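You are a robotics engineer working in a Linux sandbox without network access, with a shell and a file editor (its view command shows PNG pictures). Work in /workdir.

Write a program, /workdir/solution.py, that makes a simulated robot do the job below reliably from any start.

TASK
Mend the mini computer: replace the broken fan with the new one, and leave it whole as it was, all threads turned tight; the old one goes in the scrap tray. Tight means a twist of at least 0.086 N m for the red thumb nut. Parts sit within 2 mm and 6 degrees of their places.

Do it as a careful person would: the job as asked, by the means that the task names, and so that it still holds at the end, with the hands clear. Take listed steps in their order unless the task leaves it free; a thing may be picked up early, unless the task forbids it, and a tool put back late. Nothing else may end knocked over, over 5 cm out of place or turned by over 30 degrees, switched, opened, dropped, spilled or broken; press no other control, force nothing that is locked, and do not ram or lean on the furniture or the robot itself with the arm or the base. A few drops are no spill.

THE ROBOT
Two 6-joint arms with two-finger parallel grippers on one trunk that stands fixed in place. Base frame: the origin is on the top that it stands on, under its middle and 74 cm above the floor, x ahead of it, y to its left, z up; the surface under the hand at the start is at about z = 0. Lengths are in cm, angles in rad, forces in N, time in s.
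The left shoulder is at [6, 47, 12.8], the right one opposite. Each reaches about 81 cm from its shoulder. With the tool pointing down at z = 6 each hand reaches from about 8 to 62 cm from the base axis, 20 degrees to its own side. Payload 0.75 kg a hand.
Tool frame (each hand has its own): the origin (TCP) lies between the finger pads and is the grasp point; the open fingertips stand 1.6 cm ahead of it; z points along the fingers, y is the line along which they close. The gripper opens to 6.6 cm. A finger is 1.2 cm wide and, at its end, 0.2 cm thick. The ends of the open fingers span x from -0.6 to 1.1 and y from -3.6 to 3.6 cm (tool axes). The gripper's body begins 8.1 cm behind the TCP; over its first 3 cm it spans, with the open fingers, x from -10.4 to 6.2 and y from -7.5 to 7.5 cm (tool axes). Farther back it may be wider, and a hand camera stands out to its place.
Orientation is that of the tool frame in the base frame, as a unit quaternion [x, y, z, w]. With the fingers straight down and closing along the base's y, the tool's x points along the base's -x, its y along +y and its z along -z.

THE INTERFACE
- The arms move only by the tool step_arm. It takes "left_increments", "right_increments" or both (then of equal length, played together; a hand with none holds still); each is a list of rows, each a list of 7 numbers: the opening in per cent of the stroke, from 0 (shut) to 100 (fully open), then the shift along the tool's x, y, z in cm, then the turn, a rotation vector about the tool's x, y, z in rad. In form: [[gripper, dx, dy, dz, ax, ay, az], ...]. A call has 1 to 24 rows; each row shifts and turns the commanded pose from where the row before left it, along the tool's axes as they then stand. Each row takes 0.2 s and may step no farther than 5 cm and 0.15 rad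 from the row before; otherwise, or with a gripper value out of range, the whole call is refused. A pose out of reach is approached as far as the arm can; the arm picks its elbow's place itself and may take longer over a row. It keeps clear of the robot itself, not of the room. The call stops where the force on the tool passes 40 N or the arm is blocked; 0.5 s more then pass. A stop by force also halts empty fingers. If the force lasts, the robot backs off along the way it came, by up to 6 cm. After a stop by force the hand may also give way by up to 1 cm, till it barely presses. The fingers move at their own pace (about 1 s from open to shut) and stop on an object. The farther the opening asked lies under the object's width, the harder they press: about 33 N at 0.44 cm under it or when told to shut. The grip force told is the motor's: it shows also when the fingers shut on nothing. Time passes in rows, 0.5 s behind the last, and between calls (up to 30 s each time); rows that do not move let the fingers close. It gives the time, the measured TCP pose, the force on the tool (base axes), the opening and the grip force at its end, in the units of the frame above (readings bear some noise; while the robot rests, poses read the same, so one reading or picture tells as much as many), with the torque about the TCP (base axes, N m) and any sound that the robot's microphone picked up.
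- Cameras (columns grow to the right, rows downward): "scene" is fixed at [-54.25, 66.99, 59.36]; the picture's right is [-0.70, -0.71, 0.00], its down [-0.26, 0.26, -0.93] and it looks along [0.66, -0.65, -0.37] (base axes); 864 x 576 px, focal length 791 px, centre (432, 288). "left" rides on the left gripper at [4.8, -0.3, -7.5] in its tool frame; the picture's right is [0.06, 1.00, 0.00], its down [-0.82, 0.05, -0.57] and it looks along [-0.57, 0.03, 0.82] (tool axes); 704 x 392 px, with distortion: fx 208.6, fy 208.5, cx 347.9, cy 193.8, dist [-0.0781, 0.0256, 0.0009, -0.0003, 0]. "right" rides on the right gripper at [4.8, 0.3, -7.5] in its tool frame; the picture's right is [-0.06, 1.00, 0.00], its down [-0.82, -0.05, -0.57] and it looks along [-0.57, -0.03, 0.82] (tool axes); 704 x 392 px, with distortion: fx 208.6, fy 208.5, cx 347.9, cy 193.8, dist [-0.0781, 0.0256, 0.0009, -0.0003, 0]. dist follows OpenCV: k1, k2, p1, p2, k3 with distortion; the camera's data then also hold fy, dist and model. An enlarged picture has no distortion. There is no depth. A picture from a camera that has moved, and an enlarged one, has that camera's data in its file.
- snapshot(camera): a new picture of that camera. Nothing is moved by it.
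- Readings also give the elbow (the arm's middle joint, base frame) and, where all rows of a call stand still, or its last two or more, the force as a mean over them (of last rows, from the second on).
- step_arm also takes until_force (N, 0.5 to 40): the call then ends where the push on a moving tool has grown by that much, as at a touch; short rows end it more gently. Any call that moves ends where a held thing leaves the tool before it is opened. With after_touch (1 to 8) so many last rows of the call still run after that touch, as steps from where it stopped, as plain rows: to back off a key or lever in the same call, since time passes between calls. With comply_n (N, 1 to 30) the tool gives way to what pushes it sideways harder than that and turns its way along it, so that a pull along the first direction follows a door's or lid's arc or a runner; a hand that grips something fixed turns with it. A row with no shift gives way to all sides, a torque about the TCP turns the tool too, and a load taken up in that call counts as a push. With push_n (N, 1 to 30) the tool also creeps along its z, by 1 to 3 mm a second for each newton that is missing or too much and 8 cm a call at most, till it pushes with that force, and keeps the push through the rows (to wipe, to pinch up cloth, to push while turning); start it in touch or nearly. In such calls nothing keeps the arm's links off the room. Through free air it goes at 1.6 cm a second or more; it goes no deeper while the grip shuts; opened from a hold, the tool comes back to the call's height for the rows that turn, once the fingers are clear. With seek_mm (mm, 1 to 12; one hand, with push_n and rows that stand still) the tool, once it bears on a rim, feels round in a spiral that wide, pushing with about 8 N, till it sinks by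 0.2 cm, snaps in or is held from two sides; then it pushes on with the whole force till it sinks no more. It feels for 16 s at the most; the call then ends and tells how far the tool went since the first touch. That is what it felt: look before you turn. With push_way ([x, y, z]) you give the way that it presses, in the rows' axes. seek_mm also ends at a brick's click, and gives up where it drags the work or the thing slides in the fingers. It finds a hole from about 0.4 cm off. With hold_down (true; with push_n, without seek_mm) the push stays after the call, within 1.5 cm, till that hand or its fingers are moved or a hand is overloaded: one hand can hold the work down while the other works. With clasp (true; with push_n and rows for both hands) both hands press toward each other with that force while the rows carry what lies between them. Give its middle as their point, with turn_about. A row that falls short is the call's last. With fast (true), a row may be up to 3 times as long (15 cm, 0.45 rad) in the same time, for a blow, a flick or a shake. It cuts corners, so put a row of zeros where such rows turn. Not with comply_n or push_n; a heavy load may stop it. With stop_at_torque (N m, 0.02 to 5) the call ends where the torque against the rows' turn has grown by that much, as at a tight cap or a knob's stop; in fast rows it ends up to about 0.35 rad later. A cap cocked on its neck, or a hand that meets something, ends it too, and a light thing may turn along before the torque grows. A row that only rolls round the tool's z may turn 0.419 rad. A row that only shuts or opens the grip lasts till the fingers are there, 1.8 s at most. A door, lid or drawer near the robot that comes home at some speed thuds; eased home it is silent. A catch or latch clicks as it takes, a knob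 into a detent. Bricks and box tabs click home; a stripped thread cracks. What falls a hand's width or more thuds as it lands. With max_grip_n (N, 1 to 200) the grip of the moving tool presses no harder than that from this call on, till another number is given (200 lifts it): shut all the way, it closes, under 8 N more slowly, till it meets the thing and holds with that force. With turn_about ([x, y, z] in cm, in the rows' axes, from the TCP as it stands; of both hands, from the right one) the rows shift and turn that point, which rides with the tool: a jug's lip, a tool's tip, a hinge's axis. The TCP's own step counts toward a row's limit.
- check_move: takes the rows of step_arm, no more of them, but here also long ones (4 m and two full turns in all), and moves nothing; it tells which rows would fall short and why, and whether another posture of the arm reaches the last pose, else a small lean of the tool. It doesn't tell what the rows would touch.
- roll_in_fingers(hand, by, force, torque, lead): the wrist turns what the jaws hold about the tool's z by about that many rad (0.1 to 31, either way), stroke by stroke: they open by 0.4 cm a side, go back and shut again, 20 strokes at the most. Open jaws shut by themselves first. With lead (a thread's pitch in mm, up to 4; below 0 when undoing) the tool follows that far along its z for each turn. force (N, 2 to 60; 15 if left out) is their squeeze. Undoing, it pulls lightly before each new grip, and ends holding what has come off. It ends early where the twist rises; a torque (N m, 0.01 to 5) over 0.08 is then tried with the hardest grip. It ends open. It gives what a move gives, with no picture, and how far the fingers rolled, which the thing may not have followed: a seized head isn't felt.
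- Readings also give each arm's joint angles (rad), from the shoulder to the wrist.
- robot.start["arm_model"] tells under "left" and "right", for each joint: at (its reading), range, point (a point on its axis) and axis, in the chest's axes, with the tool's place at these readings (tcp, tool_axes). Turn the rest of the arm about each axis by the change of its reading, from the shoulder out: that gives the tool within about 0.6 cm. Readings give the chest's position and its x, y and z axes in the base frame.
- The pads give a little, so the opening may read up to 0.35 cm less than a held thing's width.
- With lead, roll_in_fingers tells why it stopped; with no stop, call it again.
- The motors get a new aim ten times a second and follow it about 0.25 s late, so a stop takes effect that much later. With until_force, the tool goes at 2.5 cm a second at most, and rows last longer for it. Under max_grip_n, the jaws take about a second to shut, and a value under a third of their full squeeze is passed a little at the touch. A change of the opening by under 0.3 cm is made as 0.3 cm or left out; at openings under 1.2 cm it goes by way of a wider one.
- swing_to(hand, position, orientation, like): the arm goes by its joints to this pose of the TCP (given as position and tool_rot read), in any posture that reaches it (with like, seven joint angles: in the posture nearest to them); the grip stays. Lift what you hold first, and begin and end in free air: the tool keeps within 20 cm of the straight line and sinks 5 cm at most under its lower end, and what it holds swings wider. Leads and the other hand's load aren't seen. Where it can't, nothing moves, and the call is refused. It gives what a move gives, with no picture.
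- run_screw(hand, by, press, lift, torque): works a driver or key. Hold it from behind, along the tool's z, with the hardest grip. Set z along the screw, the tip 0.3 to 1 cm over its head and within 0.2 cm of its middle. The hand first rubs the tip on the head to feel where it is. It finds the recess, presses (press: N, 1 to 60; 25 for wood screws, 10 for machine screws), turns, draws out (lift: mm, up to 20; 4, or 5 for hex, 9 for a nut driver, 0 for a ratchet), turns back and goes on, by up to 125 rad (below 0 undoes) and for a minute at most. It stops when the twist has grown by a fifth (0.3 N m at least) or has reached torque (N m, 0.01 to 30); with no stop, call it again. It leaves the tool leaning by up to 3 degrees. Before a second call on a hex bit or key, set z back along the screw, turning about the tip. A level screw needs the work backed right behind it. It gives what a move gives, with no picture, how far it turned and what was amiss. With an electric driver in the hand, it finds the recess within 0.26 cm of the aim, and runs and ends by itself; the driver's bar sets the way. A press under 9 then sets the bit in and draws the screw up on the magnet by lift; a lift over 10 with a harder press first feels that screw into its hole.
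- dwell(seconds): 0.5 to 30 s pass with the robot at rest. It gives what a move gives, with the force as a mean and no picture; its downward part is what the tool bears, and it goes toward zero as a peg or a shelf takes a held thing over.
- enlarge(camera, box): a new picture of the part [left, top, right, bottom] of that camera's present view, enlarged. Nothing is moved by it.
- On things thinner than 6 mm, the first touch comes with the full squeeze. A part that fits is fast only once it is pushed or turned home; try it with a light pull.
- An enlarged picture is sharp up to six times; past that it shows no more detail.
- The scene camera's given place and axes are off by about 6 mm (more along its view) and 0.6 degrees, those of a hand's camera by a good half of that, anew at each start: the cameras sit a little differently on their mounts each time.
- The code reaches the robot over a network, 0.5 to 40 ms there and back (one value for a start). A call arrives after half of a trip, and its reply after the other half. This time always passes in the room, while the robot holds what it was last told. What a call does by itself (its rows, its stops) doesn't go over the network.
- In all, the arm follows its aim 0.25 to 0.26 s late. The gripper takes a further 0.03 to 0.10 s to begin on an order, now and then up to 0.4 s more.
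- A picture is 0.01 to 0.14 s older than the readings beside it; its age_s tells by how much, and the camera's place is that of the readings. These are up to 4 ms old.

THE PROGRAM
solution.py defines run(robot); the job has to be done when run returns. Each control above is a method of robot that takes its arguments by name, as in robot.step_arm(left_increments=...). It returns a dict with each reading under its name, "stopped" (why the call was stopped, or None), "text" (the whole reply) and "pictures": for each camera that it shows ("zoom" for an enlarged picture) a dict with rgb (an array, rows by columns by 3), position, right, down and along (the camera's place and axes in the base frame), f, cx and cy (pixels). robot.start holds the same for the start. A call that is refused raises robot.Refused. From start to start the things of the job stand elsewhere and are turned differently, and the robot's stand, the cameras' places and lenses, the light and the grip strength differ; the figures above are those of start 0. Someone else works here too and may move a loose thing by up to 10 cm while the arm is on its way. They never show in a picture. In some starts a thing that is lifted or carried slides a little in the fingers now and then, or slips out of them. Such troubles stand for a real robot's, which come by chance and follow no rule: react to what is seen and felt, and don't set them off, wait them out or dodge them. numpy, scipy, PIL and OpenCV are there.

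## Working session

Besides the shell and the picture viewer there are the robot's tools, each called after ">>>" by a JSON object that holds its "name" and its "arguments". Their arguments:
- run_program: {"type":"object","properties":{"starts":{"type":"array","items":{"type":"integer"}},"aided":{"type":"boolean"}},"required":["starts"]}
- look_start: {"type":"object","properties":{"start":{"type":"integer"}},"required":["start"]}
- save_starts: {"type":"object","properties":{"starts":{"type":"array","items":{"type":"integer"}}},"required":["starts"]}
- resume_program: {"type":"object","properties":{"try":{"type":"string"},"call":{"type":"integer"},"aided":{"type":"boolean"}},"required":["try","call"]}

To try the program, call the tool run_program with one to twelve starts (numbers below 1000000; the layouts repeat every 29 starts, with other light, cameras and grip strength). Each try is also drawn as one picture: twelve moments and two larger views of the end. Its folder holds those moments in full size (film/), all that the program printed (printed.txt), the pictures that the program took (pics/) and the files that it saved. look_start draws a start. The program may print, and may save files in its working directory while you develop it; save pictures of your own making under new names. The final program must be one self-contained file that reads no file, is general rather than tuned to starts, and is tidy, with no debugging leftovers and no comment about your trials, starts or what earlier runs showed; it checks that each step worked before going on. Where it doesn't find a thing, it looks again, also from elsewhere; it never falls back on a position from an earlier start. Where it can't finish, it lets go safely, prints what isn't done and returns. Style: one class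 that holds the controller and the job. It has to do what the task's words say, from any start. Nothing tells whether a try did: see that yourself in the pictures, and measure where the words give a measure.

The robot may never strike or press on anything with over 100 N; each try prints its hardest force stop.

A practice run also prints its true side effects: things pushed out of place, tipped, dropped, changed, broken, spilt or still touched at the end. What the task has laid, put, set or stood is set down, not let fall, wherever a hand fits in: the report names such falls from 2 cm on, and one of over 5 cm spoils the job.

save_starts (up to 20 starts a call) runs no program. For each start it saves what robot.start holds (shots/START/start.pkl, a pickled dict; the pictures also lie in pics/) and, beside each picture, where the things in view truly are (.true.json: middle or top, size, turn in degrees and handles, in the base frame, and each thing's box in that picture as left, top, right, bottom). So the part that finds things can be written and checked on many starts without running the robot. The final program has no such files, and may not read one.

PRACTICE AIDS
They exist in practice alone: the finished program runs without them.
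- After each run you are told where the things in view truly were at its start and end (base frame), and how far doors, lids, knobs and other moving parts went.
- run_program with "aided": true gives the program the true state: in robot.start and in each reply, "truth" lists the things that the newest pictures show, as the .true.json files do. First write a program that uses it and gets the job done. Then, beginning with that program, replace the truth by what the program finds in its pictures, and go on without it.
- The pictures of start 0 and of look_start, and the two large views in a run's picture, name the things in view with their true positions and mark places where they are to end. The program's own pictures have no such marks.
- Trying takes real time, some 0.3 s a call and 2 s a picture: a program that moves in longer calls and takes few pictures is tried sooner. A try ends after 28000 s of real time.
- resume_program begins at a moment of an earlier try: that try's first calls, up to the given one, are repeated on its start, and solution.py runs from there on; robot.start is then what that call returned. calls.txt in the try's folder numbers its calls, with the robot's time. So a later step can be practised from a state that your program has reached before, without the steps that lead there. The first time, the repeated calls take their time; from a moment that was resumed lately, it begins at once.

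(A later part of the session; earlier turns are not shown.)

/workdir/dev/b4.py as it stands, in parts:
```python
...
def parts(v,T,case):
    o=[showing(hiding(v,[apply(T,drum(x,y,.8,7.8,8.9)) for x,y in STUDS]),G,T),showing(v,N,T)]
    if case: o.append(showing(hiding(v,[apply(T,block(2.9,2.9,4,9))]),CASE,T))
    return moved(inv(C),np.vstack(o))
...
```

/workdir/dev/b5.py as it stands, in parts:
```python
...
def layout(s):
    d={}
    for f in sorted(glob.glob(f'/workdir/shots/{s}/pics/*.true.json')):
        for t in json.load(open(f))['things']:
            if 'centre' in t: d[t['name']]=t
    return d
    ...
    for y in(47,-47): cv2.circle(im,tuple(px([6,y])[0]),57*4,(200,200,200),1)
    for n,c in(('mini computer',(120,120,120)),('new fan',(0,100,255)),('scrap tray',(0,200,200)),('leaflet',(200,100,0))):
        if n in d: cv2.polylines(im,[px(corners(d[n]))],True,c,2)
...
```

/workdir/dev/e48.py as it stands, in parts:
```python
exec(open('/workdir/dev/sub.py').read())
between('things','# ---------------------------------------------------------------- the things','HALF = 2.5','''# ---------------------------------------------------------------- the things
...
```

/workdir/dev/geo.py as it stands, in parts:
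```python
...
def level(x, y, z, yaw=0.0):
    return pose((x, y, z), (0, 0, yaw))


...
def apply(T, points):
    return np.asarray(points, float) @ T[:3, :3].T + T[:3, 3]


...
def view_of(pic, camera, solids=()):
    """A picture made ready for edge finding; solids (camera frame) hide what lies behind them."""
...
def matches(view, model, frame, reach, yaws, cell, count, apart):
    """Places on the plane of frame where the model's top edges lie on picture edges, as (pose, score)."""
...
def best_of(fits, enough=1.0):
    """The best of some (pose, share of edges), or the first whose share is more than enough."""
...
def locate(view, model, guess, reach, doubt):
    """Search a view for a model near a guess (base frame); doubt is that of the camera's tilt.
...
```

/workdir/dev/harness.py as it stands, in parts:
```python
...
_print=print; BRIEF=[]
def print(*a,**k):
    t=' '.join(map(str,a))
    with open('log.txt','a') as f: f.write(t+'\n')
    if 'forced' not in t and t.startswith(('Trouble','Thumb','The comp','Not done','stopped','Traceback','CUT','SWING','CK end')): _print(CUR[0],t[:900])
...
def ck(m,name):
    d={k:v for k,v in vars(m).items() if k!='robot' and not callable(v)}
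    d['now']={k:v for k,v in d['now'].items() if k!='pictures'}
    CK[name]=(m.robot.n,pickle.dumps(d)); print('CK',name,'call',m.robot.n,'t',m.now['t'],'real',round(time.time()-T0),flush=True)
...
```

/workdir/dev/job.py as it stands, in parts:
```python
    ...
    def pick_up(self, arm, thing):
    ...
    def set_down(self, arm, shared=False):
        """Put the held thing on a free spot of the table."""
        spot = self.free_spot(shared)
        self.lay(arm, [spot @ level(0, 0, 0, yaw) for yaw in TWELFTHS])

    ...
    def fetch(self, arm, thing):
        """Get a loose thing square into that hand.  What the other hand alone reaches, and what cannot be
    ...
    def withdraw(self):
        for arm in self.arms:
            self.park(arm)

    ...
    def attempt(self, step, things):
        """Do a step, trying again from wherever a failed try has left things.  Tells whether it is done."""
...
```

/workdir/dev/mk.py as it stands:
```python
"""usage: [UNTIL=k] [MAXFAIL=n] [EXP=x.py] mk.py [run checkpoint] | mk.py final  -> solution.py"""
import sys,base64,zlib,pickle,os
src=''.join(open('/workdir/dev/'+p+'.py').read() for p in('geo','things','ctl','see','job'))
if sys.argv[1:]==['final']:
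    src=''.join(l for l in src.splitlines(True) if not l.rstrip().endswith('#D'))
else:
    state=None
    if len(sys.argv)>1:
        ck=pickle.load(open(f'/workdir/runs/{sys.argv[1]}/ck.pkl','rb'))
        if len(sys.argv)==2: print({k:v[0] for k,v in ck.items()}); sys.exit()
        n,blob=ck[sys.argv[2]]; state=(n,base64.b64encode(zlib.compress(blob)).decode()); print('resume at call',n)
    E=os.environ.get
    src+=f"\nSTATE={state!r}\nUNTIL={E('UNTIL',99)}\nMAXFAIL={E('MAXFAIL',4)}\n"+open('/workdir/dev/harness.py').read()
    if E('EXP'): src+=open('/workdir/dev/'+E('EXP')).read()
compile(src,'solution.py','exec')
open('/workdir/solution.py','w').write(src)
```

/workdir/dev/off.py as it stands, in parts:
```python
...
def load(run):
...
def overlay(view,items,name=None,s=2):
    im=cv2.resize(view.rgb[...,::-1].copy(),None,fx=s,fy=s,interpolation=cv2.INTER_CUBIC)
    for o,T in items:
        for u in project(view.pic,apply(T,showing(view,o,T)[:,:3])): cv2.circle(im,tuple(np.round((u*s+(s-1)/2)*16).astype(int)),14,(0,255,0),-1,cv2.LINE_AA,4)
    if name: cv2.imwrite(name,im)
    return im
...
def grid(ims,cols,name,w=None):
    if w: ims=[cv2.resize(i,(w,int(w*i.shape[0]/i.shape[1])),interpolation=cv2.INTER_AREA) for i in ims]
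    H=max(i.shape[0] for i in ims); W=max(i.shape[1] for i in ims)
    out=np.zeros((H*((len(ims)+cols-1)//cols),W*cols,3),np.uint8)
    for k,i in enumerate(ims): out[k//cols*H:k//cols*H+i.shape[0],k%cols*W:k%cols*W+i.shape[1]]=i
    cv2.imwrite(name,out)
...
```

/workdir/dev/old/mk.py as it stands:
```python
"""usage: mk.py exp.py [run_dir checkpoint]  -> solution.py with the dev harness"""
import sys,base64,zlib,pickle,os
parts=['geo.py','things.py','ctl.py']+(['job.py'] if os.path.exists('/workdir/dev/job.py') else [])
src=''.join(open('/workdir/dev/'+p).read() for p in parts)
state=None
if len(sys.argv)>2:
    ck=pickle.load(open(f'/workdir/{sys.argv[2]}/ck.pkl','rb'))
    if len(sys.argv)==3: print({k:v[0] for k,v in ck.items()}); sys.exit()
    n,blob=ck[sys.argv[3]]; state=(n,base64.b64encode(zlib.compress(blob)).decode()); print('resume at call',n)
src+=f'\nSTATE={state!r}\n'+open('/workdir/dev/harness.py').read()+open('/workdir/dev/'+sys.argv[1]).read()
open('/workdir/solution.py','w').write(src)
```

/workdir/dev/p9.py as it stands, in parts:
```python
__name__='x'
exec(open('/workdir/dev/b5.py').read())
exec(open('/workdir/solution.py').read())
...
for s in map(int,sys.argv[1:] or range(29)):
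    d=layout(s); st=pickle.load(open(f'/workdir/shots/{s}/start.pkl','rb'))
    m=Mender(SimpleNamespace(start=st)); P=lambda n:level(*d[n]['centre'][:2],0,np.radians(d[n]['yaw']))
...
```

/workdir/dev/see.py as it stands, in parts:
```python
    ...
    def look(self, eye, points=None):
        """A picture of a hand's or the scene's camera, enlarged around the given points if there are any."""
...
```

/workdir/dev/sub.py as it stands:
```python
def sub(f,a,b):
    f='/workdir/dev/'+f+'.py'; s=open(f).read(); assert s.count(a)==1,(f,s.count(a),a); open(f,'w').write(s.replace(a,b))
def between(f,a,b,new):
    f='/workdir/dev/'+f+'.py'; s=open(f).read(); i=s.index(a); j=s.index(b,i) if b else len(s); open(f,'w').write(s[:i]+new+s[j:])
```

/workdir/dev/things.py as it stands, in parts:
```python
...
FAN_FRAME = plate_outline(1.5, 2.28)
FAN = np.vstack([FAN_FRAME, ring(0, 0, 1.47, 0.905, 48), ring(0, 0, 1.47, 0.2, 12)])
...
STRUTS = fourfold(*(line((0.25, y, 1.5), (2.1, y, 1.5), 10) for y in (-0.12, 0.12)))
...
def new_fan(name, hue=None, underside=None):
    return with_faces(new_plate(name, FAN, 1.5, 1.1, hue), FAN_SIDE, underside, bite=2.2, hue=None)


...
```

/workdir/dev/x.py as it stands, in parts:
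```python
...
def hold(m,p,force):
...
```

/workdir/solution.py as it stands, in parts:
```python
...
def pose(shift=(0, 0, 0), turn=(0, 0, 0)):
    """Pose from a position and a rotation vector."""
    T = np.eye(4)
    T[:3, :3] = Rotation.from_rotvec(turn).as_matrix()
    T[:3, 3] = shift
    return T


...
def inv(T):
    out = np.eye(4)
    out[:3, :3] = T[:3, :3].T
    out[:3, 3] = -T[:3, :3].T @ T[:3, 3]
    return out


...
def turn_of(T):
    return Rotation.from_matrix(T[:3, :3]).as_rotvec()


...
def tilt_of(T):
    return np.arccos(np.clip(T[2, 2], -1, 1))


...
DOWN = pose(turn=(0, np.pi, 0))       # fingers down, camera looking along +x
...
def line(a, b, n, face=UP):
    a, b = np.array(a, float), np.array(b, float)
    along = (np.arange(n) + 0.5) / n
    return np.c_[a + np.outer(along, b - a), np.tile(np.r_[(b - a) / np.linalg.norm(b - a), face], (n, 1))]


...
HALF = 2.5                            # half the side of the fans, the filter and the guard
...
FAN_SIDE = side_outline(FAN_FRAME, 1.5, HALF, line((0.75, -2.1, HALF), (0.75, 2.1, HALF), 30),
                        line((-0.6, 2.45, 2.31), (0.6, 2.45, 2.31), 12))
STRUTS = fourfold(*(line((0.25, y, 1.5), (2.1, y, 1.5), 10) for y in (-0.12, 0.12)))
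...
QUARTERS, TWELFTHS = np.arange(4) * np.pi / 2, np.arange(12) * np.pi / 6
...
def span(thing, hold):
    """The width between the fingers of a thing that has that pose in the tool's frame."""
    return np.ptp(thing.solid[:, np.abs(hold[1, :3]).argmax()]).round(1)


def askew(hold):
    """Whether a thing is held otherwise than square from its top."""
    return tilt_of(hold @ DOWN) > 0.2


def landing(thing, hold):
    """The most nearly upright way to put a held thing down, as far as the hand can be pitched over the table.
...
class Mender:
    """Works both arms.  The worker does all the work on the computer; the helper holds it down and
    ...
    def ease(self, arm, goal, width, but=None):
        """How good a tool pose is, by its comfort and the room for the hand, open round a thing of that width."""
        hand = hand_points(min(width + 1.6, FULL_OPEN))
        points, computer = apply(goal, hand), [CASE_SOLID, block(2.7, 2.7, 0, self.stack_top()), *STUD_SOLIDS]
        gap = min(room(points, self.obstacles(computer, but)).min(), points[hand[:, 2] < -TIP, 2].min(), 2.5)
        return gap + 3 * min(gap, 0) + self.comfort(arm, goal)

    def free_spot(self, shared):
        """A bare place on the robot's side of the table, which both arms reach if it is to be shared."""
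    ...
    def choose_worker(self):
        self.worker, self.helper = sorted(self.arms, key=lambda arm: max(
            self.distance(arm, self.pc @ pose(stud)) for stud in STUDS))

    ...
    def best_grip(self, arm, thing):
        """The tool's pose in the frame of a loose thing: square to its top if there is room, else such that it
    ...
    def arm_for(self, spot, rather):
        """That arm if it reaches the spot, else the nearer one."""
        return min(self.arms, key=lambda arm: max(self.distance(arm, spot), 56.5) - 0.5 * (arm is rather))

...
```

View /workdir/m1.png

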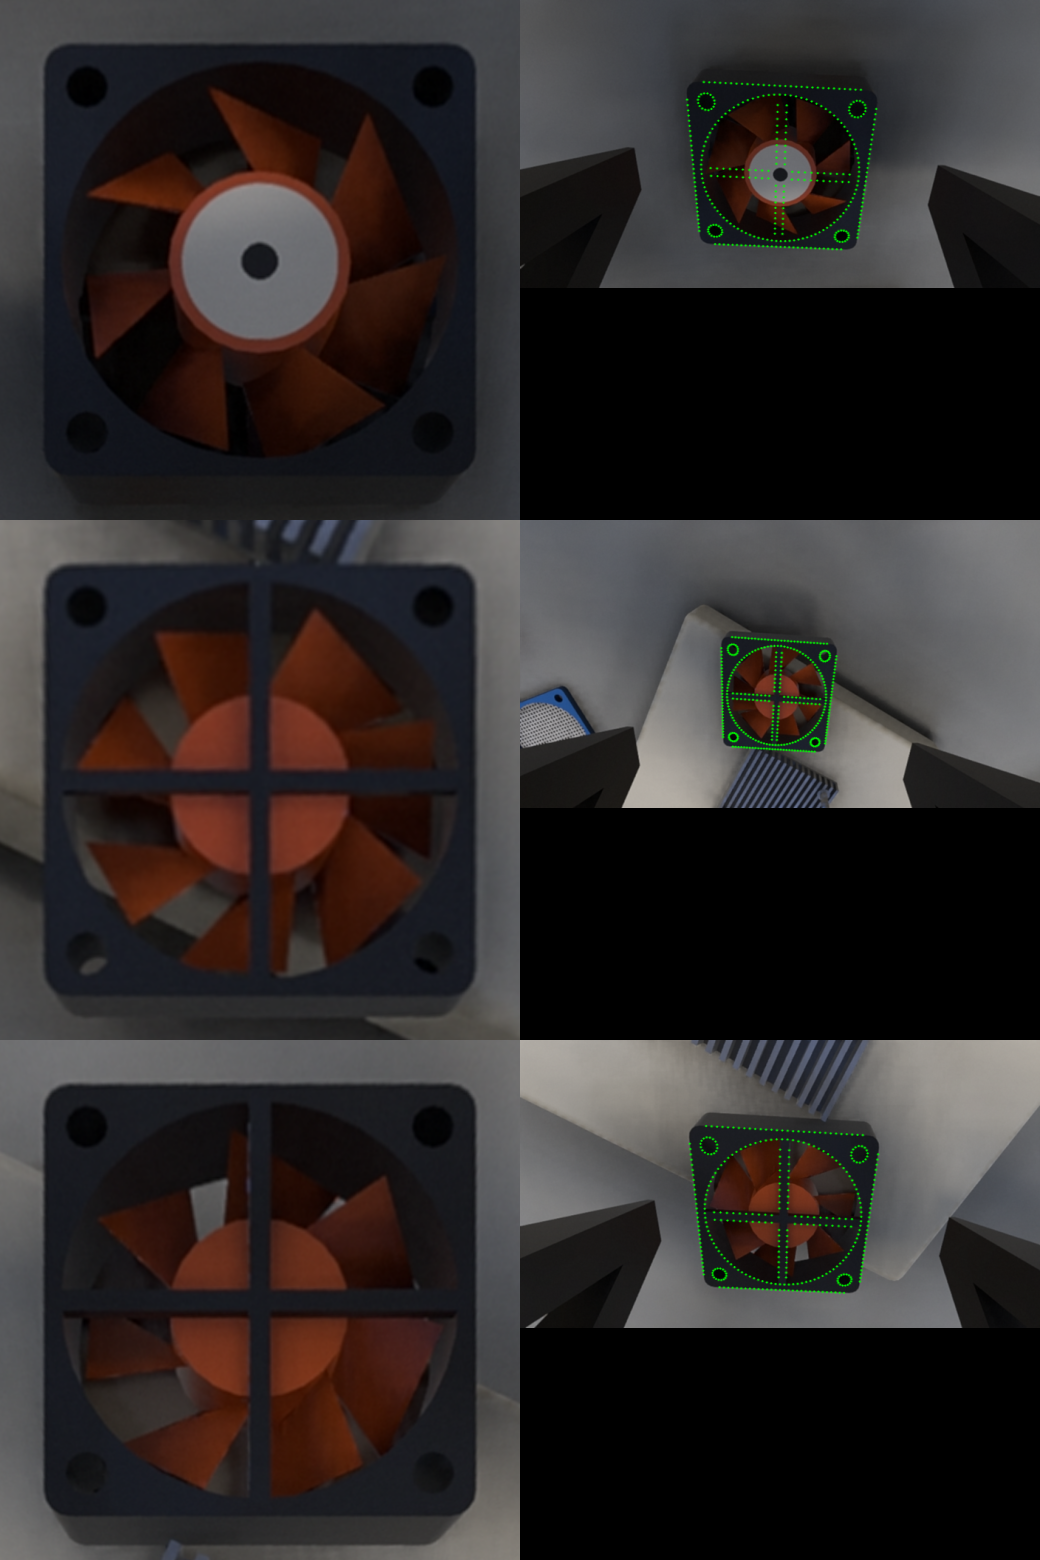

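```bash
cd /workdir && grep -n "DROPPED" runs/048_start2/log.txt runs/048_start3/log.txt runs/048_start22/log.txt | cut -c1-200; cat > dev/p11.py <<'E'
exec(open('/workdir/dev/off.py').read())
import time
ims=[]
fan=new_fan('x'); face=fan.faces[1]
for run,lo,hi in (('048_start2',140,156),('048_start3',100,175),('048_start22',155,172)):
    V=load(run)
    print(run,[(k,v.kind) for k,v in V.items() if lo<=int(k)<=hi and v.kind in('scan','lean')])
E
python3 dev/p11.py
```

```text
runs/048_start2/log.txt:144:DROPPED finger guard [-17.6  -7.    0.3] [6.2, 12.8, 0.3] tilt 180 z [0.0, 0.5]
runs/048_start2/log.txt:213:DROPPED dust filter [-16.    0.1   1.1] [11.9, 17.4, 1.1] tilt 160 z [0.0, 2.3]
runs/048_start2/log.txt:304:DROPPED broken fan [ -3.1 -10.3   2.5] [15.6, 1.2, 2.5] tilt 90 z [0.0, 5.0]
runs/048_start3/log.txt:109:DROPPED red thumb nut [-16.1   0.5   0.6] [5.2, 15.6, 0.6] tilt 0 z [0.0, 1.1]
runs/048_start3/log.txt:110:DROPPED red thumb nut [-2.1  7.2  0.6] [20.7, 16.7, 0.6] tilt 0 z [0.0, 1.1]
runs/048_start3/log.txt:307:DROPPED broken fan [ 3.3 -5.8  5.3] [20.8, 2.8, 5.3] tilt 14 z [3.8, 6.7]
runs/048_start3/log.txt:378:DROPPED new fan [ -8.6 -11.5   2.5] [7.6, 2.0, 2.5] tilt 90 z [0.0, 5.0]
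runs/048_start22/log.txt:211:DROPPED dust filter [-2.9 -8.4  2.1] [10.8, 15.7, 2.1] tilt 130 z [0.0, 4.2]bash: 12655 Killed                     python3 dev/p11.py
```

```bash
cd /workdir && cat >> dev/off.py <<'E'
def raw(run): return {v['tag']:v for v in pickle.load(open(f'/workdir/runs/{run}/views.pkl','rb'))}
def one(v):
    pic=dict(v['pic'],rgb=cv2.imdecode(v['png'],1)); w=view_of(pic,v['camera']); w.free=cv2.imdecode(v['free'],0)
    for k in v:
        if k not in('pic','png','free','camera'): setattr(w,k,v[k])
    return w
E
sed -n 304,330p runs/048_start2/log.txt | cut -c1-160; echo; sed -n 378,395p runs/048_start3/log.txt | cut -c1-160; grep -n "DROPPED" runs/048_start22/log.txt | tail -3; free -g
```

```text
DROPPED broken fan [ -3.1 -10.3   2.5] [15.6, 1.2, 2.5] tilt 90 z [0.0, 5.0]
Trouble: forced drop of broken fan
FAIL at call 358 travel:1727 < lay:1173 < set_down:1196 < fetch:1214 < scrap:1515 < attempt:1609
CK f3 call 358 t 862.5 real 1213
  scan left 138 broken fan False [53.376  2.904  0.   ] 0.0 
  scan left 139 broken fan False [55.488  9.636  0.   ] 0.0 
  scan left 140 broken fan False [33.444  7.392  0.   ] 0.0 
  scan left 141 broken fan False [24.864  6.864  3.97 ] 0.46 (array([24.473,  7.301,  4.111]), np.float64(0.8))
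  scan left 142 broken fan False [30.408  6.732  3.97 ] 0.0 
  scan left 143 broken fan False [25.92   0.924  3.97 ] 0.0 
  scan left 144 broken fan False [23.94   6.732  5.2  ] 0.42 (array([23.854,  7.103,  5.297]), np.float64(1.2))
  leaning 145 0.55 (array([24.623,  7.026,  3.817]), np.float64(5.425627996438653))
  scan left 147 broken fan False [ 6.78 13.2   0.  ] 0.43 (array([ 6.68 , 13.207, -0.136]), np.float64(0.2))
  scan left 148 broken fan False [51.132 16.896  0.   ] 0.55 (array([50.925, 16.968,  0.137]), np.float64(1.4))
  scan left 149 broken fan False [55.092  8.976  0.   ] 0.0 
  scan left 150 broken fan False [24.336  7.524  3.97 ] 0.53 (array([24.244,  7.475,  4.093]), np.float64(1.4))
  scan left 151 broken fan False [17.868  8.052  3.97 ] 0.0 
  scan left 152 broken fan False [23.94   7.788  5.2  ] 0.49 (array([23.915,  7.607,  4.788]), np.float64(0.8))
  leaning 153 0.63 (array([23.921,  7.939,  5.249]), np.float64(11.209151354227775))
  scan left 155 broken fan False [53.772  3.168  0.   ] 0.0 
  scan left 156 broken fan False [33.84   7.656  0.   ] 0.0 
  scan left 157 broken fan False [28.032  0.264  0.   ] 0.0 
  scan left 158 broken fan False [30.276  6.6    3.97 ] 0.0 
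  scan left 159 broken fan False [24.6    6.996  3.97 ] 0.44 (array([24.53 ,  6.934,  3.359]), np.float64(0.7))
  scan left 160 broken fan False [25.788  0.924  3.97 ] 0.0 
  scan left 161 broken fan False [23.808  6.6    5.2  ] 0.0 
  leaning 162 0.52 (array([23.6  ,  7.641,  4.777]), np.float64(42.63557309994001))

DROPPED new fan [ -8.6 -11.5   2.5] [7.6, 2.0, 2.5] tilt 90 z [0.0, 5.0]
Trouble: forced drop of new fan
FAIL at call 513 travel:1727 < put_on:1379 < fit_plate:1530 < attempt:1609
CK f3 call 513 t 1281.9 real 1573
  scan left 185 new fan False [ -9.06  -12.672   0.   ] 0.0 
  scan left 186 new fan False [52.32   2.376  0.   ] 0.5 (array([52.197,  2.81 , -0.11 ]), np.float64(1.2))
  scan left 187 new fan False [-9.588 -7.656  0.   ] 0.0 
  leaning 188 0.0 
  scan left 190 new fan False [56.28 19.8   0.  ] 0.0 
  scan left 191 new fan False [ 41.892 -18.612   0.   ] 0.0 
  scan left 192 new fan False [ 37.272 -13.596   0.   ] 0.44 (array([ 38.041, -13.108,  -0.654]), np.float64(0.9))
  leaning 193 0.41 (array([8.659, 2.129, 2.947]), np.float64(74.97884837845858))
  scan left 195 new fan False [53.64   3.168  0.   ] 0.51 (array([53.096,  3.651,  0.068]), np.float64(0.7))
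  scan left 196 new fan False [ -9.72  -14.388   0.   ] 0.44 (array([ -9.995, -14.028,  -0.519]), np.float64(0.3))
  scan left 197 new fan False [-9.456 -9.24   0.   ] 0.0 
  leaning 198 0.0 
  scan scene 200 new fan False [7.968 2.508 0.   ] 0.0 
  scan scene 201 new fan False [56.94  23.496  0.   ] 0.0 
211:DROPPED dust filter [-2.9 -8.4  2.1] [10.8, 15.7, 2.1] tilt 130 z [0.0, 4.2]
               total        used        free      shared  buff/cache   available
Mem:               3           0           3           0           0           3
Swap:              0           0           0
```

```bash
cd /workdir && cat > dev/p11.py <<'E'
exec(open('/workdir/dev/off.py').read())
import time
ims=[]
fan=new_fan('x'); face=fan.faces[1]
for run,whole,zoom,true in (('048_start2',(137,146,154),(145,153,162),(15.6,1.2)),('048_start3',(184,189,194,199),(188,193,198),(7.6,2.0))):
    V=raw(run)
    for k in whole:
        v=one(V[str(k)]); cell=2.2*face.cell; t=time.process_time()
        yaws=np.arange(0,face.period+.01,1.5*cell/face.solid[:,:2].max())
        g=matches(v,face,level(18,0,0),42,yaws,cell,10,2.0)
        print(run,k,[(np.hypot(*(T[:2,3]-true)).round(1),round(float(s),2)) for T,s in g],round(time.process_time()-t,1))
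    for k in zoom:
        v=one(V[str(k)]); t=time.process_time()
        turns=np.arange(12)*np.pi/12
        fits=[locate(v,face,level(*true,0,turn),1.0,0.01) for turn in turns]
        T,share=best_of(fits)
        print(run,k,np.round([f[1] for f in fits],2),(v.camera@T)[:3,3] if share else '',round(time.process_time()-t,1))
        ims.append(cv2.convertScaleAbs(overlay(v,[(face.parts[0][0],T)] if share else [],s=1),alpha=1.4))
grid(ims,2,'m1.png',700)
E
python3 dev/p11.py
```

```text
048_start2 137 [(np.float64(39.4), 0.63), (np.float64(11.8), 0.63), (np.float64(0.4), 0.62), (np.float64(36.1), 0.61), (np.float64(34.7), 0.58), (np.float64(21.5), 0.56), (np.float64(31.5), 0.56), (np.float64(32.1), 0.55), (np.float64(11.1), 0.55), (np.float64(18.1), 0.55)] 1.1
048_start2 146 [(np.float64(31.2), 0.7), (np.float64(0.5), 0.69), (np.float64(10.4), 0.62), (np.float64(19.1), 0.58), (np.float64(38.7), 0.58), (np.float64(33.5), 0.57), (np.float64(19.7), 0.56), (np.float64(9.5), 0.56), (np.float64(31.3), 0.55), (np.float64(24.1), 0.54)] 1.0
048_start2 154 [(np.float64(0.2), 0.72), (np.float64(11.8), 0.63), (np.float64(11.4), 0.61), (np.float64(35.1), 0.6), (np.float64(29.3), 0.58), (np.float64(24.4), 0.58), (np.float64(36.0), 0.58), (np.float64(21.4), 0.57), (np.float64(9.6), 0.56), (np.float64(38.6), 0.56)] 1.1
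048_start2 145 [0.42 0.4  0.   0.   0.   0.   0.   0.   0.   0.39 0.95 0.95] [15.849  1.517  0.429] 0.6
048_start2 153 [0.  0.  0.  0.  0.  0.  0.  0.  0.  0.  0.8 0.8] [15.727  1.673  0.339] 0.8
048_start2 162 [0.41 0.   0.   0.   0.   0.   0.   0.   0.4  0.37 0.89 0.86] [15.876  1.404  0.543] 0.7
048_start3 184 [(np.float64(0.5), 0.66), (np.float64(13.8), 0.64), (np.float64(52.6), 0.62), (np.float64(34.0), 0.6), (np.float64(33.5), 0.58), (np.float64(10.6), 0.57), (np.float64(30.6), 0.57), (np.float64(30.2), 0.56), (np.float64(30.1), 0.55), (np.float64(31.2), 0.54)] 1.1
048_start3 189 [(np.float64(0.5), 0.71), (np.float64(51.9), 0.64), (np.float64(37.5), 0.62), (np.float64(30.4), 0.6), (np.float64(11.7), 0.59), (np.float64(42.0), 0.59), (np.float64(27.1), 0.55), (np.float64(35.7), 0.55), (np.float64(8.7), 0.53), (np.float64(28.6), 0.52)] 1.0
048_start3 194 [(np.float64(0.4), 0.71), (np.float64(15.7), 0.6), (np.float64(32.8), 0.6), (np.float64(29.8), 0.56), (np.float64(30.5), 0.56), (np.float64(30.1), 0.55), (np.float64(29.8), 0.55), (np.float64(13.7), 0.55), (np.float64(19.0), 0.54), (np.float64(30.6), 0.53)] 1.0
048_start3 199 [(np.float64(0.7), 0.84), (np.float64(27.9), 0.74), (np.float64(40.5), 0.67), (np.float64(28.3), 0.66), (np.float64(51.3), 0.65), (np.float64(61.5), 0.64), (np.float64(26.5), 0.63), (np.float64(46.1), 0.62), (np.float64(50.9), 0.62), (np.float64(32.9), 0.62)] 1.0
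048_start3 188 [0.   0.   0.   0.   0.   0.46 0.68 0.82 0.81 0.38 0.   0.  ] [7.459 2.384 0.736] 0.7
048_start3 193 [0.   0.   0.   0.   0.   0.44 0.51 0.48 0.47 0.42 0.   0.45] [7.494 2.666 0.476] 1.0
048_start3 198 [0.   0.   0.   0.   0.   0.43 0.41 0.76 0.66 0.   0.   0.  ] [7.67  2.335 1.399] 0.8
```

View /workdir/m1.png

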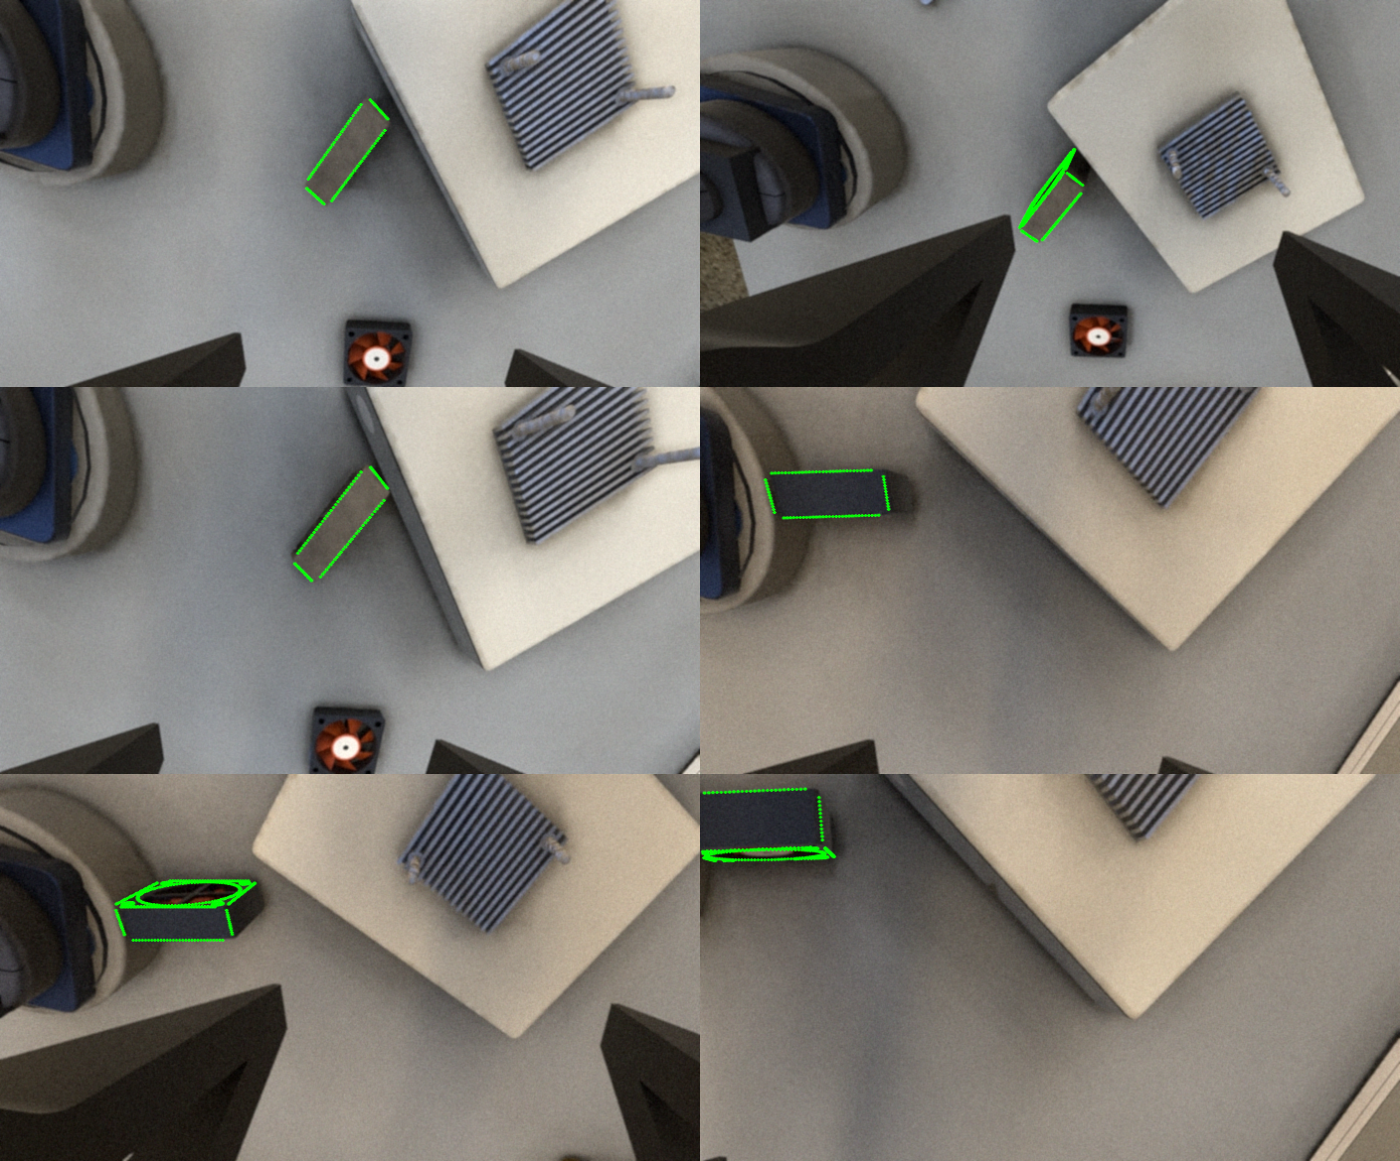

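```bash
cd /workdir && python3 - <<'E'
exec(open('/workdir/dev/sub.py').read())
sub('things',"line((-0.6, 2.45, 2.31), (0.6, 2.45, 2.31), 12))","line((-0.6, HALF, 2.3), (0.6, HALF, 2.3), 12))")
E
python3 dev/p11.py | grep -v float64; python3 dev/mk.py; cat > dev/p12.py <<'E'
__name__='x'
exec(open('/workdir/dev/b5.py').read())
exec(open('/workdir/solution.py').read())
print=_print
rng=np.random.default_rng(0)
for s in map(int,sys.argv[1:] or range(29)):
    d=layout(s); st=pickle.load(open(f'/workdir/shots/{s}/start.pkl','rb'))
    for name,fi in (('new_fan',1),('new_fan',-1),('nut',1),('nut',-1),('old_fan',1)):
        m=Mender(SimpleNamespace(start=st)); P=lambda n:level(*d[n]['centre'][:2],0,np.radians(d[n]['yaw']))
        m.pc=P('mini computer'); m.choose_worker()
        m.new_fan.pose=P('new fan'); m.tray.pose=P('scrap tray')
        for th in (*m.nuts,m.guard,m.filter):
            th.place=None; th.pose=m.free_spot(False)
        m.old_fan.place=None
        if name=='nut': m.new_fan.pose=m.guard.pose=m.filter.pose=None
        th=m.nuts[0] if name=='nut' else getattr(m,name)
        th.pose=None; th.pose=m.free_spot(False)@level(0,0,0,rng.uniform(0,6.3))@inv(th.faces[fi].frame)
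        out=[]
        for k in range(6):
            arm=m.arm_for(th.pose,m.worker); g=m.best_grip(arm,th); hold=inv(g); w=span(th,hold)
            out.append('[tilt %.0f tool %.0f w%.1f e%.1f'%(np.degrees(tilt_of(th.pose)),np.degrees(tilt_of(th.pose@g@DOWN)),w,m.ease(arm,th.pose@g,w,th)))
            if not askew(hold): out.append('OK]'); break
            th.pose=None
            c,tipped,rest=landing(th,hold); spot=m.free_spot(False)
            spot=max((spot@level(0,0,0,y) for y in TWELFTHS),key=lambda T:m.ease(arm,T@tipped@g,w))
            out.append('-> tip %.0f tool %.0f e%.1f]'%(np.degrees(np.linalg.norm(turn_of(tipped@inv(rest)))),np.degrees(tilt_of(tipped@g@DOWN)),m.ease(arm,spot@tipped@g,w)))
            th.pose=spot@rest
        print(s,name,fi,' '.join(out))
E
python3 dev/p12.py 0 5 21 23 28
```

```text
048_start2 145 [0.39 0.   0.   0.   0.   0.   0.   0.   0.   0.44 0.96 0.95] [15.85   1.499  0.056] 0.5
048_start2 153 [0.48 0.   0.   0.   0.   0.   0.   0.   0.   0.   0.8  0.79] [15.728  1.65   0.178] 0.9
048_start2 162 [0.42 0.   0.   0.   0.   0.   0.   0.37 0.52 0.51 0.83 0.83] [15.855  1.362  0.47 ] 0.6
048_start3 188 [0.   0.   0.   0.   0.   0.41 0.51 0.82 0.85 0.41 0.   0.  ] [7.498 2.401 0.701] 0.7
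048_start3 193 [0.   0.   0.   0.   0.   0.45 0.46 0.5  0.46 0.52 0.43 0.  ] [7.939 3.182 0.056] 0.9
048_start3 198 [0.   0.   0.   0.   0.   0.44 0.48 0.62 0.64 0.   0.   0.  ] [7.577 2.367 1.231] 0.8
0 new_fan 1 [tilt 90 tool 37 w5.0 e1.3 -> tip 3 tool 50 e-0.3] [tilt 0 tool 0 w5.0 e-0.1 OK]
0 new_fan -1 [tilt 180 tool 17 w5.0 e1.1 -> tip 0 tool 17 e1.7] [tilt 180 tool 37 w5.0 e0.2 -> tip 3 tool 50 e0.5] [tilt 90 tool 17 w5.0 e0.2 -> tip 57 tool 50 e0.5] [tilt 0 tool 0 w5.0 e1.6 OK]
0 nut 1 [tilt 90 tool 17 w1.6 e2.1 -> tip 23 tool 50 e-0.5] [tilt 0 tool 0 w1.6 e2.5 OK]
0 nut -1 [tilt 180 tool 17 w1.6 e2.2 -> tip 23 tool 50 e-0.2] [tilt 90 tool 17 w1.6 e1.1 -> tip 36 tool 37 e1.1] [tilt 0 tool 0 w1.6 e2.5 OK]
0 old_fan 1 [tilt 90 tool 37 w5.0 e1.3 -> tip 3 tool 50 e-0.3] [tilt 0 tool 0 w5.0 e1.1 OK]
5 new_fan 1 [tilt 90 tool 37 w5.0 e1.5 -> tip 3 tool 50 e-0.3] [tilt 0 tool 0 w5.0 e2.2 OK]
5 new_fan -1 [tilt 180 tool 37 w5.0 e1.0 -> tip 3 tool 50 e0.4] [tilt 90 tool 17 w5.0 e2.1 -> tip 23 tool 50 e0.4] [tilt 0 tool 0 w5.0 e2.0 OK]
5 nut 1 [tilt 90 tool 17 w1.6 e2.3 -> tip 23 tool 50 e-0.5] [tilt 0 tool 0 w1.6 e2.5 OK]
5 nut -1 [tilt 180 tool 17 w1.6 e2.1 -> tip 23 tool 50 e-0.2] [tilt 90 tool 0 w1.6 e2.3 -> tip 40 tool 50 e-0.4] [tilt 0 tool 0 w1.6 e2.5 OK]
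5 old_fan 1 [tilt 90 tool 17 w5.0 e2.1 -> tip 23 tool 50 e0.3] [tilt 0 tool 0 w5.0 e1.5 OK]
21 new_fan 1 [tilt 90 tool 17 w5.0 e1.9 -> tip 36 tool 37 e0.9] [tilt 0 tool 0 w5.0 e1.0 OK]
21 new_fan -1 [tilt 180 tool 37 w5.0 e0.3 -> tip 3 tool 50 e-0.2] [tilt 90 tool 0 w5.0 e2.2 -> tip 40 tool 50 e-0.2] [tilt 0 tool 0 w5.0 e1.0 OK]
21 nut 1 [tilt 90 tool 17 w1.6 e1.8 -> tip 23 tool 50 e-0.5] [tilt 0 tool 0 w1.6 e2.5 OK]
21 nut -1 [tilt 180 tool 17 w1.6 e2.3 -> tip 23 tool 50 e-0.3] [tilt 90 tool 17 w1.6 e1.9 -> tip 23 tool 50 e-0.5] [tilt 0 tool 0 w1.6 e2.5 OK]
21 old_fan 1 [tilt 90 tool 32 w5.0 e0.5 -> tip 21 tool 37 e0.7] [tilt 0 tool 0 w5.0 e0.7 OK]
23 new_fan 1 [tilt 90 tool 0 w5.0 e1.1 -> tip 40 tool 50 e-0.2] [tilt 0 tool 0 w5.0 e0.1 OK]
23 new_fan -1 [tilt 180 tool 37 w5.0 e-1.1 -> tip 3 tool 50 e-0.4] [tilt 90 tool 0 w5.0 e1.2 -> tip 40 tool 50 e-0.2] [tilt 0 tool 0 w5.0 e-0.6 OK]
23 nut 1 [tilt 90 tool 0 w1.6 e2.0 -> tip 40 tool 50 e-0.5] [tilt 0 tool 0 w1.6 e2.4 OK]
23 nut -1 [tilt 180 tool 17 w1.6 e2.2 -> tip 23 tool 50 e-0.3] [tilt 90 tool 17 w1.6 e1.7 -> tip 23 tool 50 e-0.5] [tilt 0 tool 0 w1.6 e2.4 OK]
23 old_fan 1 [tilt 90 tool 0 w5.0 e1.1 -> tip 40 tool 50 e-0.2] [tilt 0 tool 0 w5.0 e0.6 OK]
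28 new_fan 1 [tilt 90 tool 37 w5.0 e-0.2 -> tip 3 tool 50 e-0.3] [tilt 0 tool 0 w5.0 e1.0 OK]
28 new_fan -1 [tilt 180 tool 37 w5.0 e0.5 -> tip 3 tool 50 e0.4] [tilt 90 tool 0 w5.0 e1.7 -> tip 40 tool 50 e0.4] [tilt 0 tool 0 w5.0 e2.5 OK]
28 nut 1 [tilt 90 tool 0 w1.6 e2.4 -> tip 40 tool 50 e-0.5] [tilt 0 tool 0 w1.6 e2.5 OK]
28 nut -1 [tilt 180 tool 17 w1.6 e2.1 -> tip 23 tool 50 e-0.2] [tilt 90 tool 0 w1.6 e2.4 -> tip 40 tool 50 e-0.4] [tilt 0 tool 0 w1.6 e2.5 OK]
28 old_fan 1 [tilt 90 tool 17 w5.0 e2.2 -> tip 23 tool 50 e0.1] [tilt 0 tool 0 w5.0 e1.0 OK]
```

```bash
cd /workdir && cat > dev/z8.py <<'E'
_lay=Mender.lay
def lay(m,arm,*a,**k):
    th=arm.held; _lay(m,arm,*a,**k); m.look(arm)
    for t in m.robot.truth or []:
        if np.hypot(*(np.array(t.get('centre',(99,99)))[:2]-th.pose[:2,3]))<5: _print('LAID',t['name'],t['centre'],'tilt',t['tilt'],'believed',apply(th.pose,(0,0,th.height/2)).round(1),round(np.degrees(tilt_of(th.pose))))
Mender.lay=lay
def exp(m):
    m.attempt(m.survey,[]); ck(m,'s')
    def flip(th):
        if m.worker.held is not th: m.fetch(m.worker,th)
        m.worker.hold=m.worker.hold@th.faces[-1].frame
    m.attempt(flip,[m.new_fan]); ck(m,'a')
    m.attempt(lambda:m.fetch(m.worker,m.new_fan),[]); m.set_down(m.worker); ck(m,'b')
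    m.attempt(m.take_off,[m.nuts[0]]); ck(m,'c')
    m.attempt(flip,[m.nuts[0]]); ck(m,'d')
    m.attempt(m.screw_on,[m.nuts[0]]); m.withdraw()
E
MAXFAIL=8 EXP=z8.py python3 dev/mk.py
```

```text
(no output)
```

>>> {"name": "run_program", "arguments": {"starts": [0,5,21], "aided": true}}

```text
start 0: the program ran to its end; ended at 1318 s after 647 calls; force stops 0; side effects: none; picture: runs/049_start0/film.png
truly, at the start (base frame, cm): mini computer middle [19.9, 2.5, 4.4], turned -38.0 degrees; new fan middle [36.7, -12.6, 0.8], turned 45.0 degrees; dust filter middle [19.9, 2.5, 7.0], turned -38.0 degrees; finger guard middle [19.9, 2.5, 7.5], turned -38.0 degrees; red thumb nut middle [17.0, 2.1, 8.3], turned -38.0 degrees; red thumb nut middle [22.7, 2.8, 8.3], turned -38.0 degrees; broken fan middle [19.9, 2.5, 5.9], turned -38.0 degrees; scrap tray top [31.2, -25.9, 0.4], turned -108.0 degrees; leaflet middle [54.7, -2.5, 13.3], turned -82.0 degrees; scrap tray middle [31.2, -25.9, 1.4], turned -108.0 degrees
truly, at the end (base frame, cm): mini computer middle [19.8, 2.5, 4.4], turned -38.0 degrees; new fan middle [7.7, 13.5, 0.8], turned -90.0 degrees; dust filter middle [19.8, 2.5, 7.0], turned -38.0 degrees; finger guard middle [19.8, 2.5, 7.5], turned -38.0 degrees; red thumb nut middle [17.0, 2.1, 8.3], turned 176.0 degrees; red thumb nut middle [22.7, 2.8, 8.3], turned -38.0 degrees; broken fan middle [19.8, 2.5, 5.9], turned -38.0 degrees; scrap tray top [31.2, -25.9, 0.4], turned -108.0 degrees; scrap tray middle [31.2, -25.9, 1.4], turned -108.0 degrees
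LAID new fan [11.4, -6.7, 0.8] tilt 0 believed [11.5 -7.   0.8] 0
LAID new fan [7.7, 13.3, 0.8] tilt 0 believed [ 8.  14.   0.8] 180
LAID new fan [7.7, 13.5, 0.8] tilt 0 believed [ 8.  14.   0.8] 0
LAID red thumb nut [18.8, 20.7, 0.6] tilt 0 believed [19.  21.5  0.6] 0
LAID red thumb nut [18.9, 21.0, 0.6] tilt 0 believed [19.  21.5  0.6] 180
LAID red thumb nut [18.3, 21.6, 0.8] tilt 90 believed [19.  21.5  0.8] 90
0 Trouble: a thumb nut does not get tight
LAID red thumb nut [18.5, 21.5, 0.8] tilt 90 believed [19.  21.5  0.8] 90
LAID red thumb nut [19.0, 21.2, 0.6] tilt 0 believed [19.  21.5  0.5] 0
0 Thumb nut tightened to about 0.17 N m.
0 CK end call 647 t 1318.5 real 1017

start 5: the program ran to its end; ended at 1245 s after 617 calls; force stops 0; side effects: none; picture: runs/049_start5/film.png
truly, at the start (base frame, cm): mini computer middle [17.4, -2.6, 4.4], turned -122.0 degrees; new fan middle [19.2, -26.2, 0.8], turned -8.0 degrees; dust filter middle [17.4, -2.6, 7.0], turned -122.0 degrees; finger guard middle [17.4, -2.6, 7.5], turned -122.0 degrees; red thumb nut middle [16.8, 0.2, 8.3], turned -122.0 degrees; red thumb nut middle [18.1, -5.3, 8.3], turned -122.0 degrees; broken fan middle [17.4, -2.6, 5.9], turned -122.0 degrees; scrap tray top [36.2, -15.3, 0.4], turned 13.0 degrees; scrap tray middle [36.2, -15.3, 1.4], turned 13.0 degrees; leaflet middle [57.3, -17.6, 13.3], turned -87.0 degrees
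truly, at the end (base frame, cm): mini computer middle [17.4, -2.6, 4.4], turned -122.0 degrees; new fan middle [8.3, -15.6, 0.8], turned -1.0 degrees; dust filter middle [17.4, -2.6, 7.0], turned -122.0 degrees; finger guard middle [17.4, -2.6, 7.5], turned -122.0 degrees; red thumb nut middle [16.8, 0.2, 8.3], turned 159.0 degrees; red thumb nut middle [18.1, -5.3, 8.3], turned -122.0 degrees; broken fan middle [17.4, -2.6, 5.9], turned -122.0 degrees; scrap tray top [36.2, -15.3, 0.4], turned 13.0 degrees; scrap tray middle [36.2, -15.3, 1.4], turned 13.0 degrees; leaflet middle [57.3, -17.6, 13.3], turned -87.0 degrees
LAID new fan [8.2, -15.8, 0.8] tilt 0 believed [  8.  -17.    0.8] 180
LAID new fan [8.3, -15.6, 0.8] tilt 0 believed [  8.  -17.    0.8] 0
LAID red thumb nut [19.4, -20.9, 0.6] tilt 0 believed [ 19.  -22.    0.6] 0
LAID red thumb nut [19.4, -21.0, 0.6] tilt 0 believed [ 19.  -22.    0.6] 180
LAID red thumb nut [19.3, -21.6, 0.8] tilt 90 believed [ 19.  -22.    0.8] 90
0 Trouble: a thumb nut does not get tight
LAID red thumb nut [19.5, -21.1, 0.6] tilt 180 believed [ 19.  -22.    0.5] 180
LAID red thumb nut [19.9, -21.1, 0.8] tilt 90 believed [ 19.  -22.    0.8] 90
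LAID red thumb nut [19.1, -21.0, 0.6] tilt 0 believed [ 19.  -22.    0.6] 0
0 Thumb nut tightened to about 0.19 N m.
0 CK end call 617 t 1244.8 real 981

start 21: the program ran to its end; ended at 1339 s after 662 calls; force stops 0; side effects: none; picture: runs/049_start21/film.png
truly, at the start (base frame, cm): mini computer middle [20.6, 8.9, 4.4], turned -69.0 degrees; new fan middle [36.0, 6.7, 0.8], turned 86.0 degrees; dust filter middle [20.6, 8.9, 7.0], turned -69.0 degrees; finger guard middle [20.6, 8.9, 7.5], turned -69.0 degrees; red thumb nut middle [18.0, 10.0, 8.3], turned -69.0 degrees; red thumb nut middle [23.2, 7.7, 8.3], turned -69.0 degrees; broken fan middle [20.6, 8.9, 5.9], turned -69.0 degrees; scrap tray top [28.6, -12.4, 0.4], turned 155.0 degrees; scrap tray middle [28.6, -12.4, 1.4], turned 155.0 degrees; leaflet middle [58.7, 16.2, 13.3], turned -85.0 degrees
truly, at the end (base frame, cm): mini computer middle [20.6, 8.9, 4.4], turned -70.0 degrees; new fan middle [8.3, 21.4, 0.8], turned 180.0 degrees; dust filter middle [20.6, 8.9, 7.0], turned -70.0 degrees; finger guard middle [20.6, 8.9, 7.5], turned -70.0 degrees; red thumb nut middle [18.0, 10.1, 8.3], turned 152.0 degrees; red thumb nut middle [23.2, 7.7, 8.3], turned -70.0 degrees; broken fan middle [20.6, 8.9, 5.9], turned -70.0 degrees; scrap tray top [28.6, -12.4, 0.4], turned 155.0 degrees; scrap tray middle [28.6, -12.4, 1.4], turned 155.0 degrees; leaflet middle [58.7, 16.2, 13.3], turned -85.0 degrees
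LAID new fan [8.3, 21.4, 0.8] tilt 0 believed [ 9.  22.   0.8] 180
LAID new fan [8.3, 21.4, 0.8] tilt 0 believed [ 9.  22.   0.8] 0
LAID red thumb nut [18.4, 25.0, 0.6] tilt 0 believed [19.  25.5  0.6] 0
LAID red thumb nut [18.5, 24.8, 0.6] tilt 0 believed [19.  25.5  0.6] 180
LAID red thumb nut [18.9, 24.9, 0.8] tilt 90 believed [19.  25.5  0.8] 90
0 Trouble: a thumb nut does not get tight
LAID red thumb nut [18.2, 25.4, 0.8] tilt 90 believed [19.  25.5  0.8] 90
LAID red thumb nut [18.3, 25.2, 0.6] tilt 0 believed [19.  25.5  0.6] 0
0 Thumb nut tightened to about 0.17 N m.
0 CK end call 662 t 1338.5 real 1052
```

```bash
cd /workdir && python3 - <<'E'
s=open('dev/z8.py').read()
s=s[:s.index('def exp')]+'''
def exp(m):
    m.attempt(m.survey,[]); ck(m,'s')
    fan=m.new_fan; m.fetch(m.worker,fan); m.set_down(m.worker)
    fan.pose=fan.pose@fan.faces[-1].frame
    m.new_fan=None; m.things[1]=fan
    fan.faces[0].parts=fan.faces[-1].parts=[(FAN_FRAME,[])]
    for k in range(2):
        m.pick_up(m.worker,fan); m.set_down(m.worker)
    m.new_fan=fan; fan.faces[0].parts=[(FAN,[])]; fan.faces[-1].parts=[(np.vstack([FAN_FRAME,STRUTS]),[])]
    _print('now for real'); ck(m,'a')
    m.attempt(lambda:m.fetch(m.worker,m.new_fan),[]); m.set_down(m.worker); m.withdraw()
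'''
open('dev/z9.py','w').write(s)
E
MAXFAIL=8 EXP=z9.py python3 dev/mk.py
```

```text
(no output)
```

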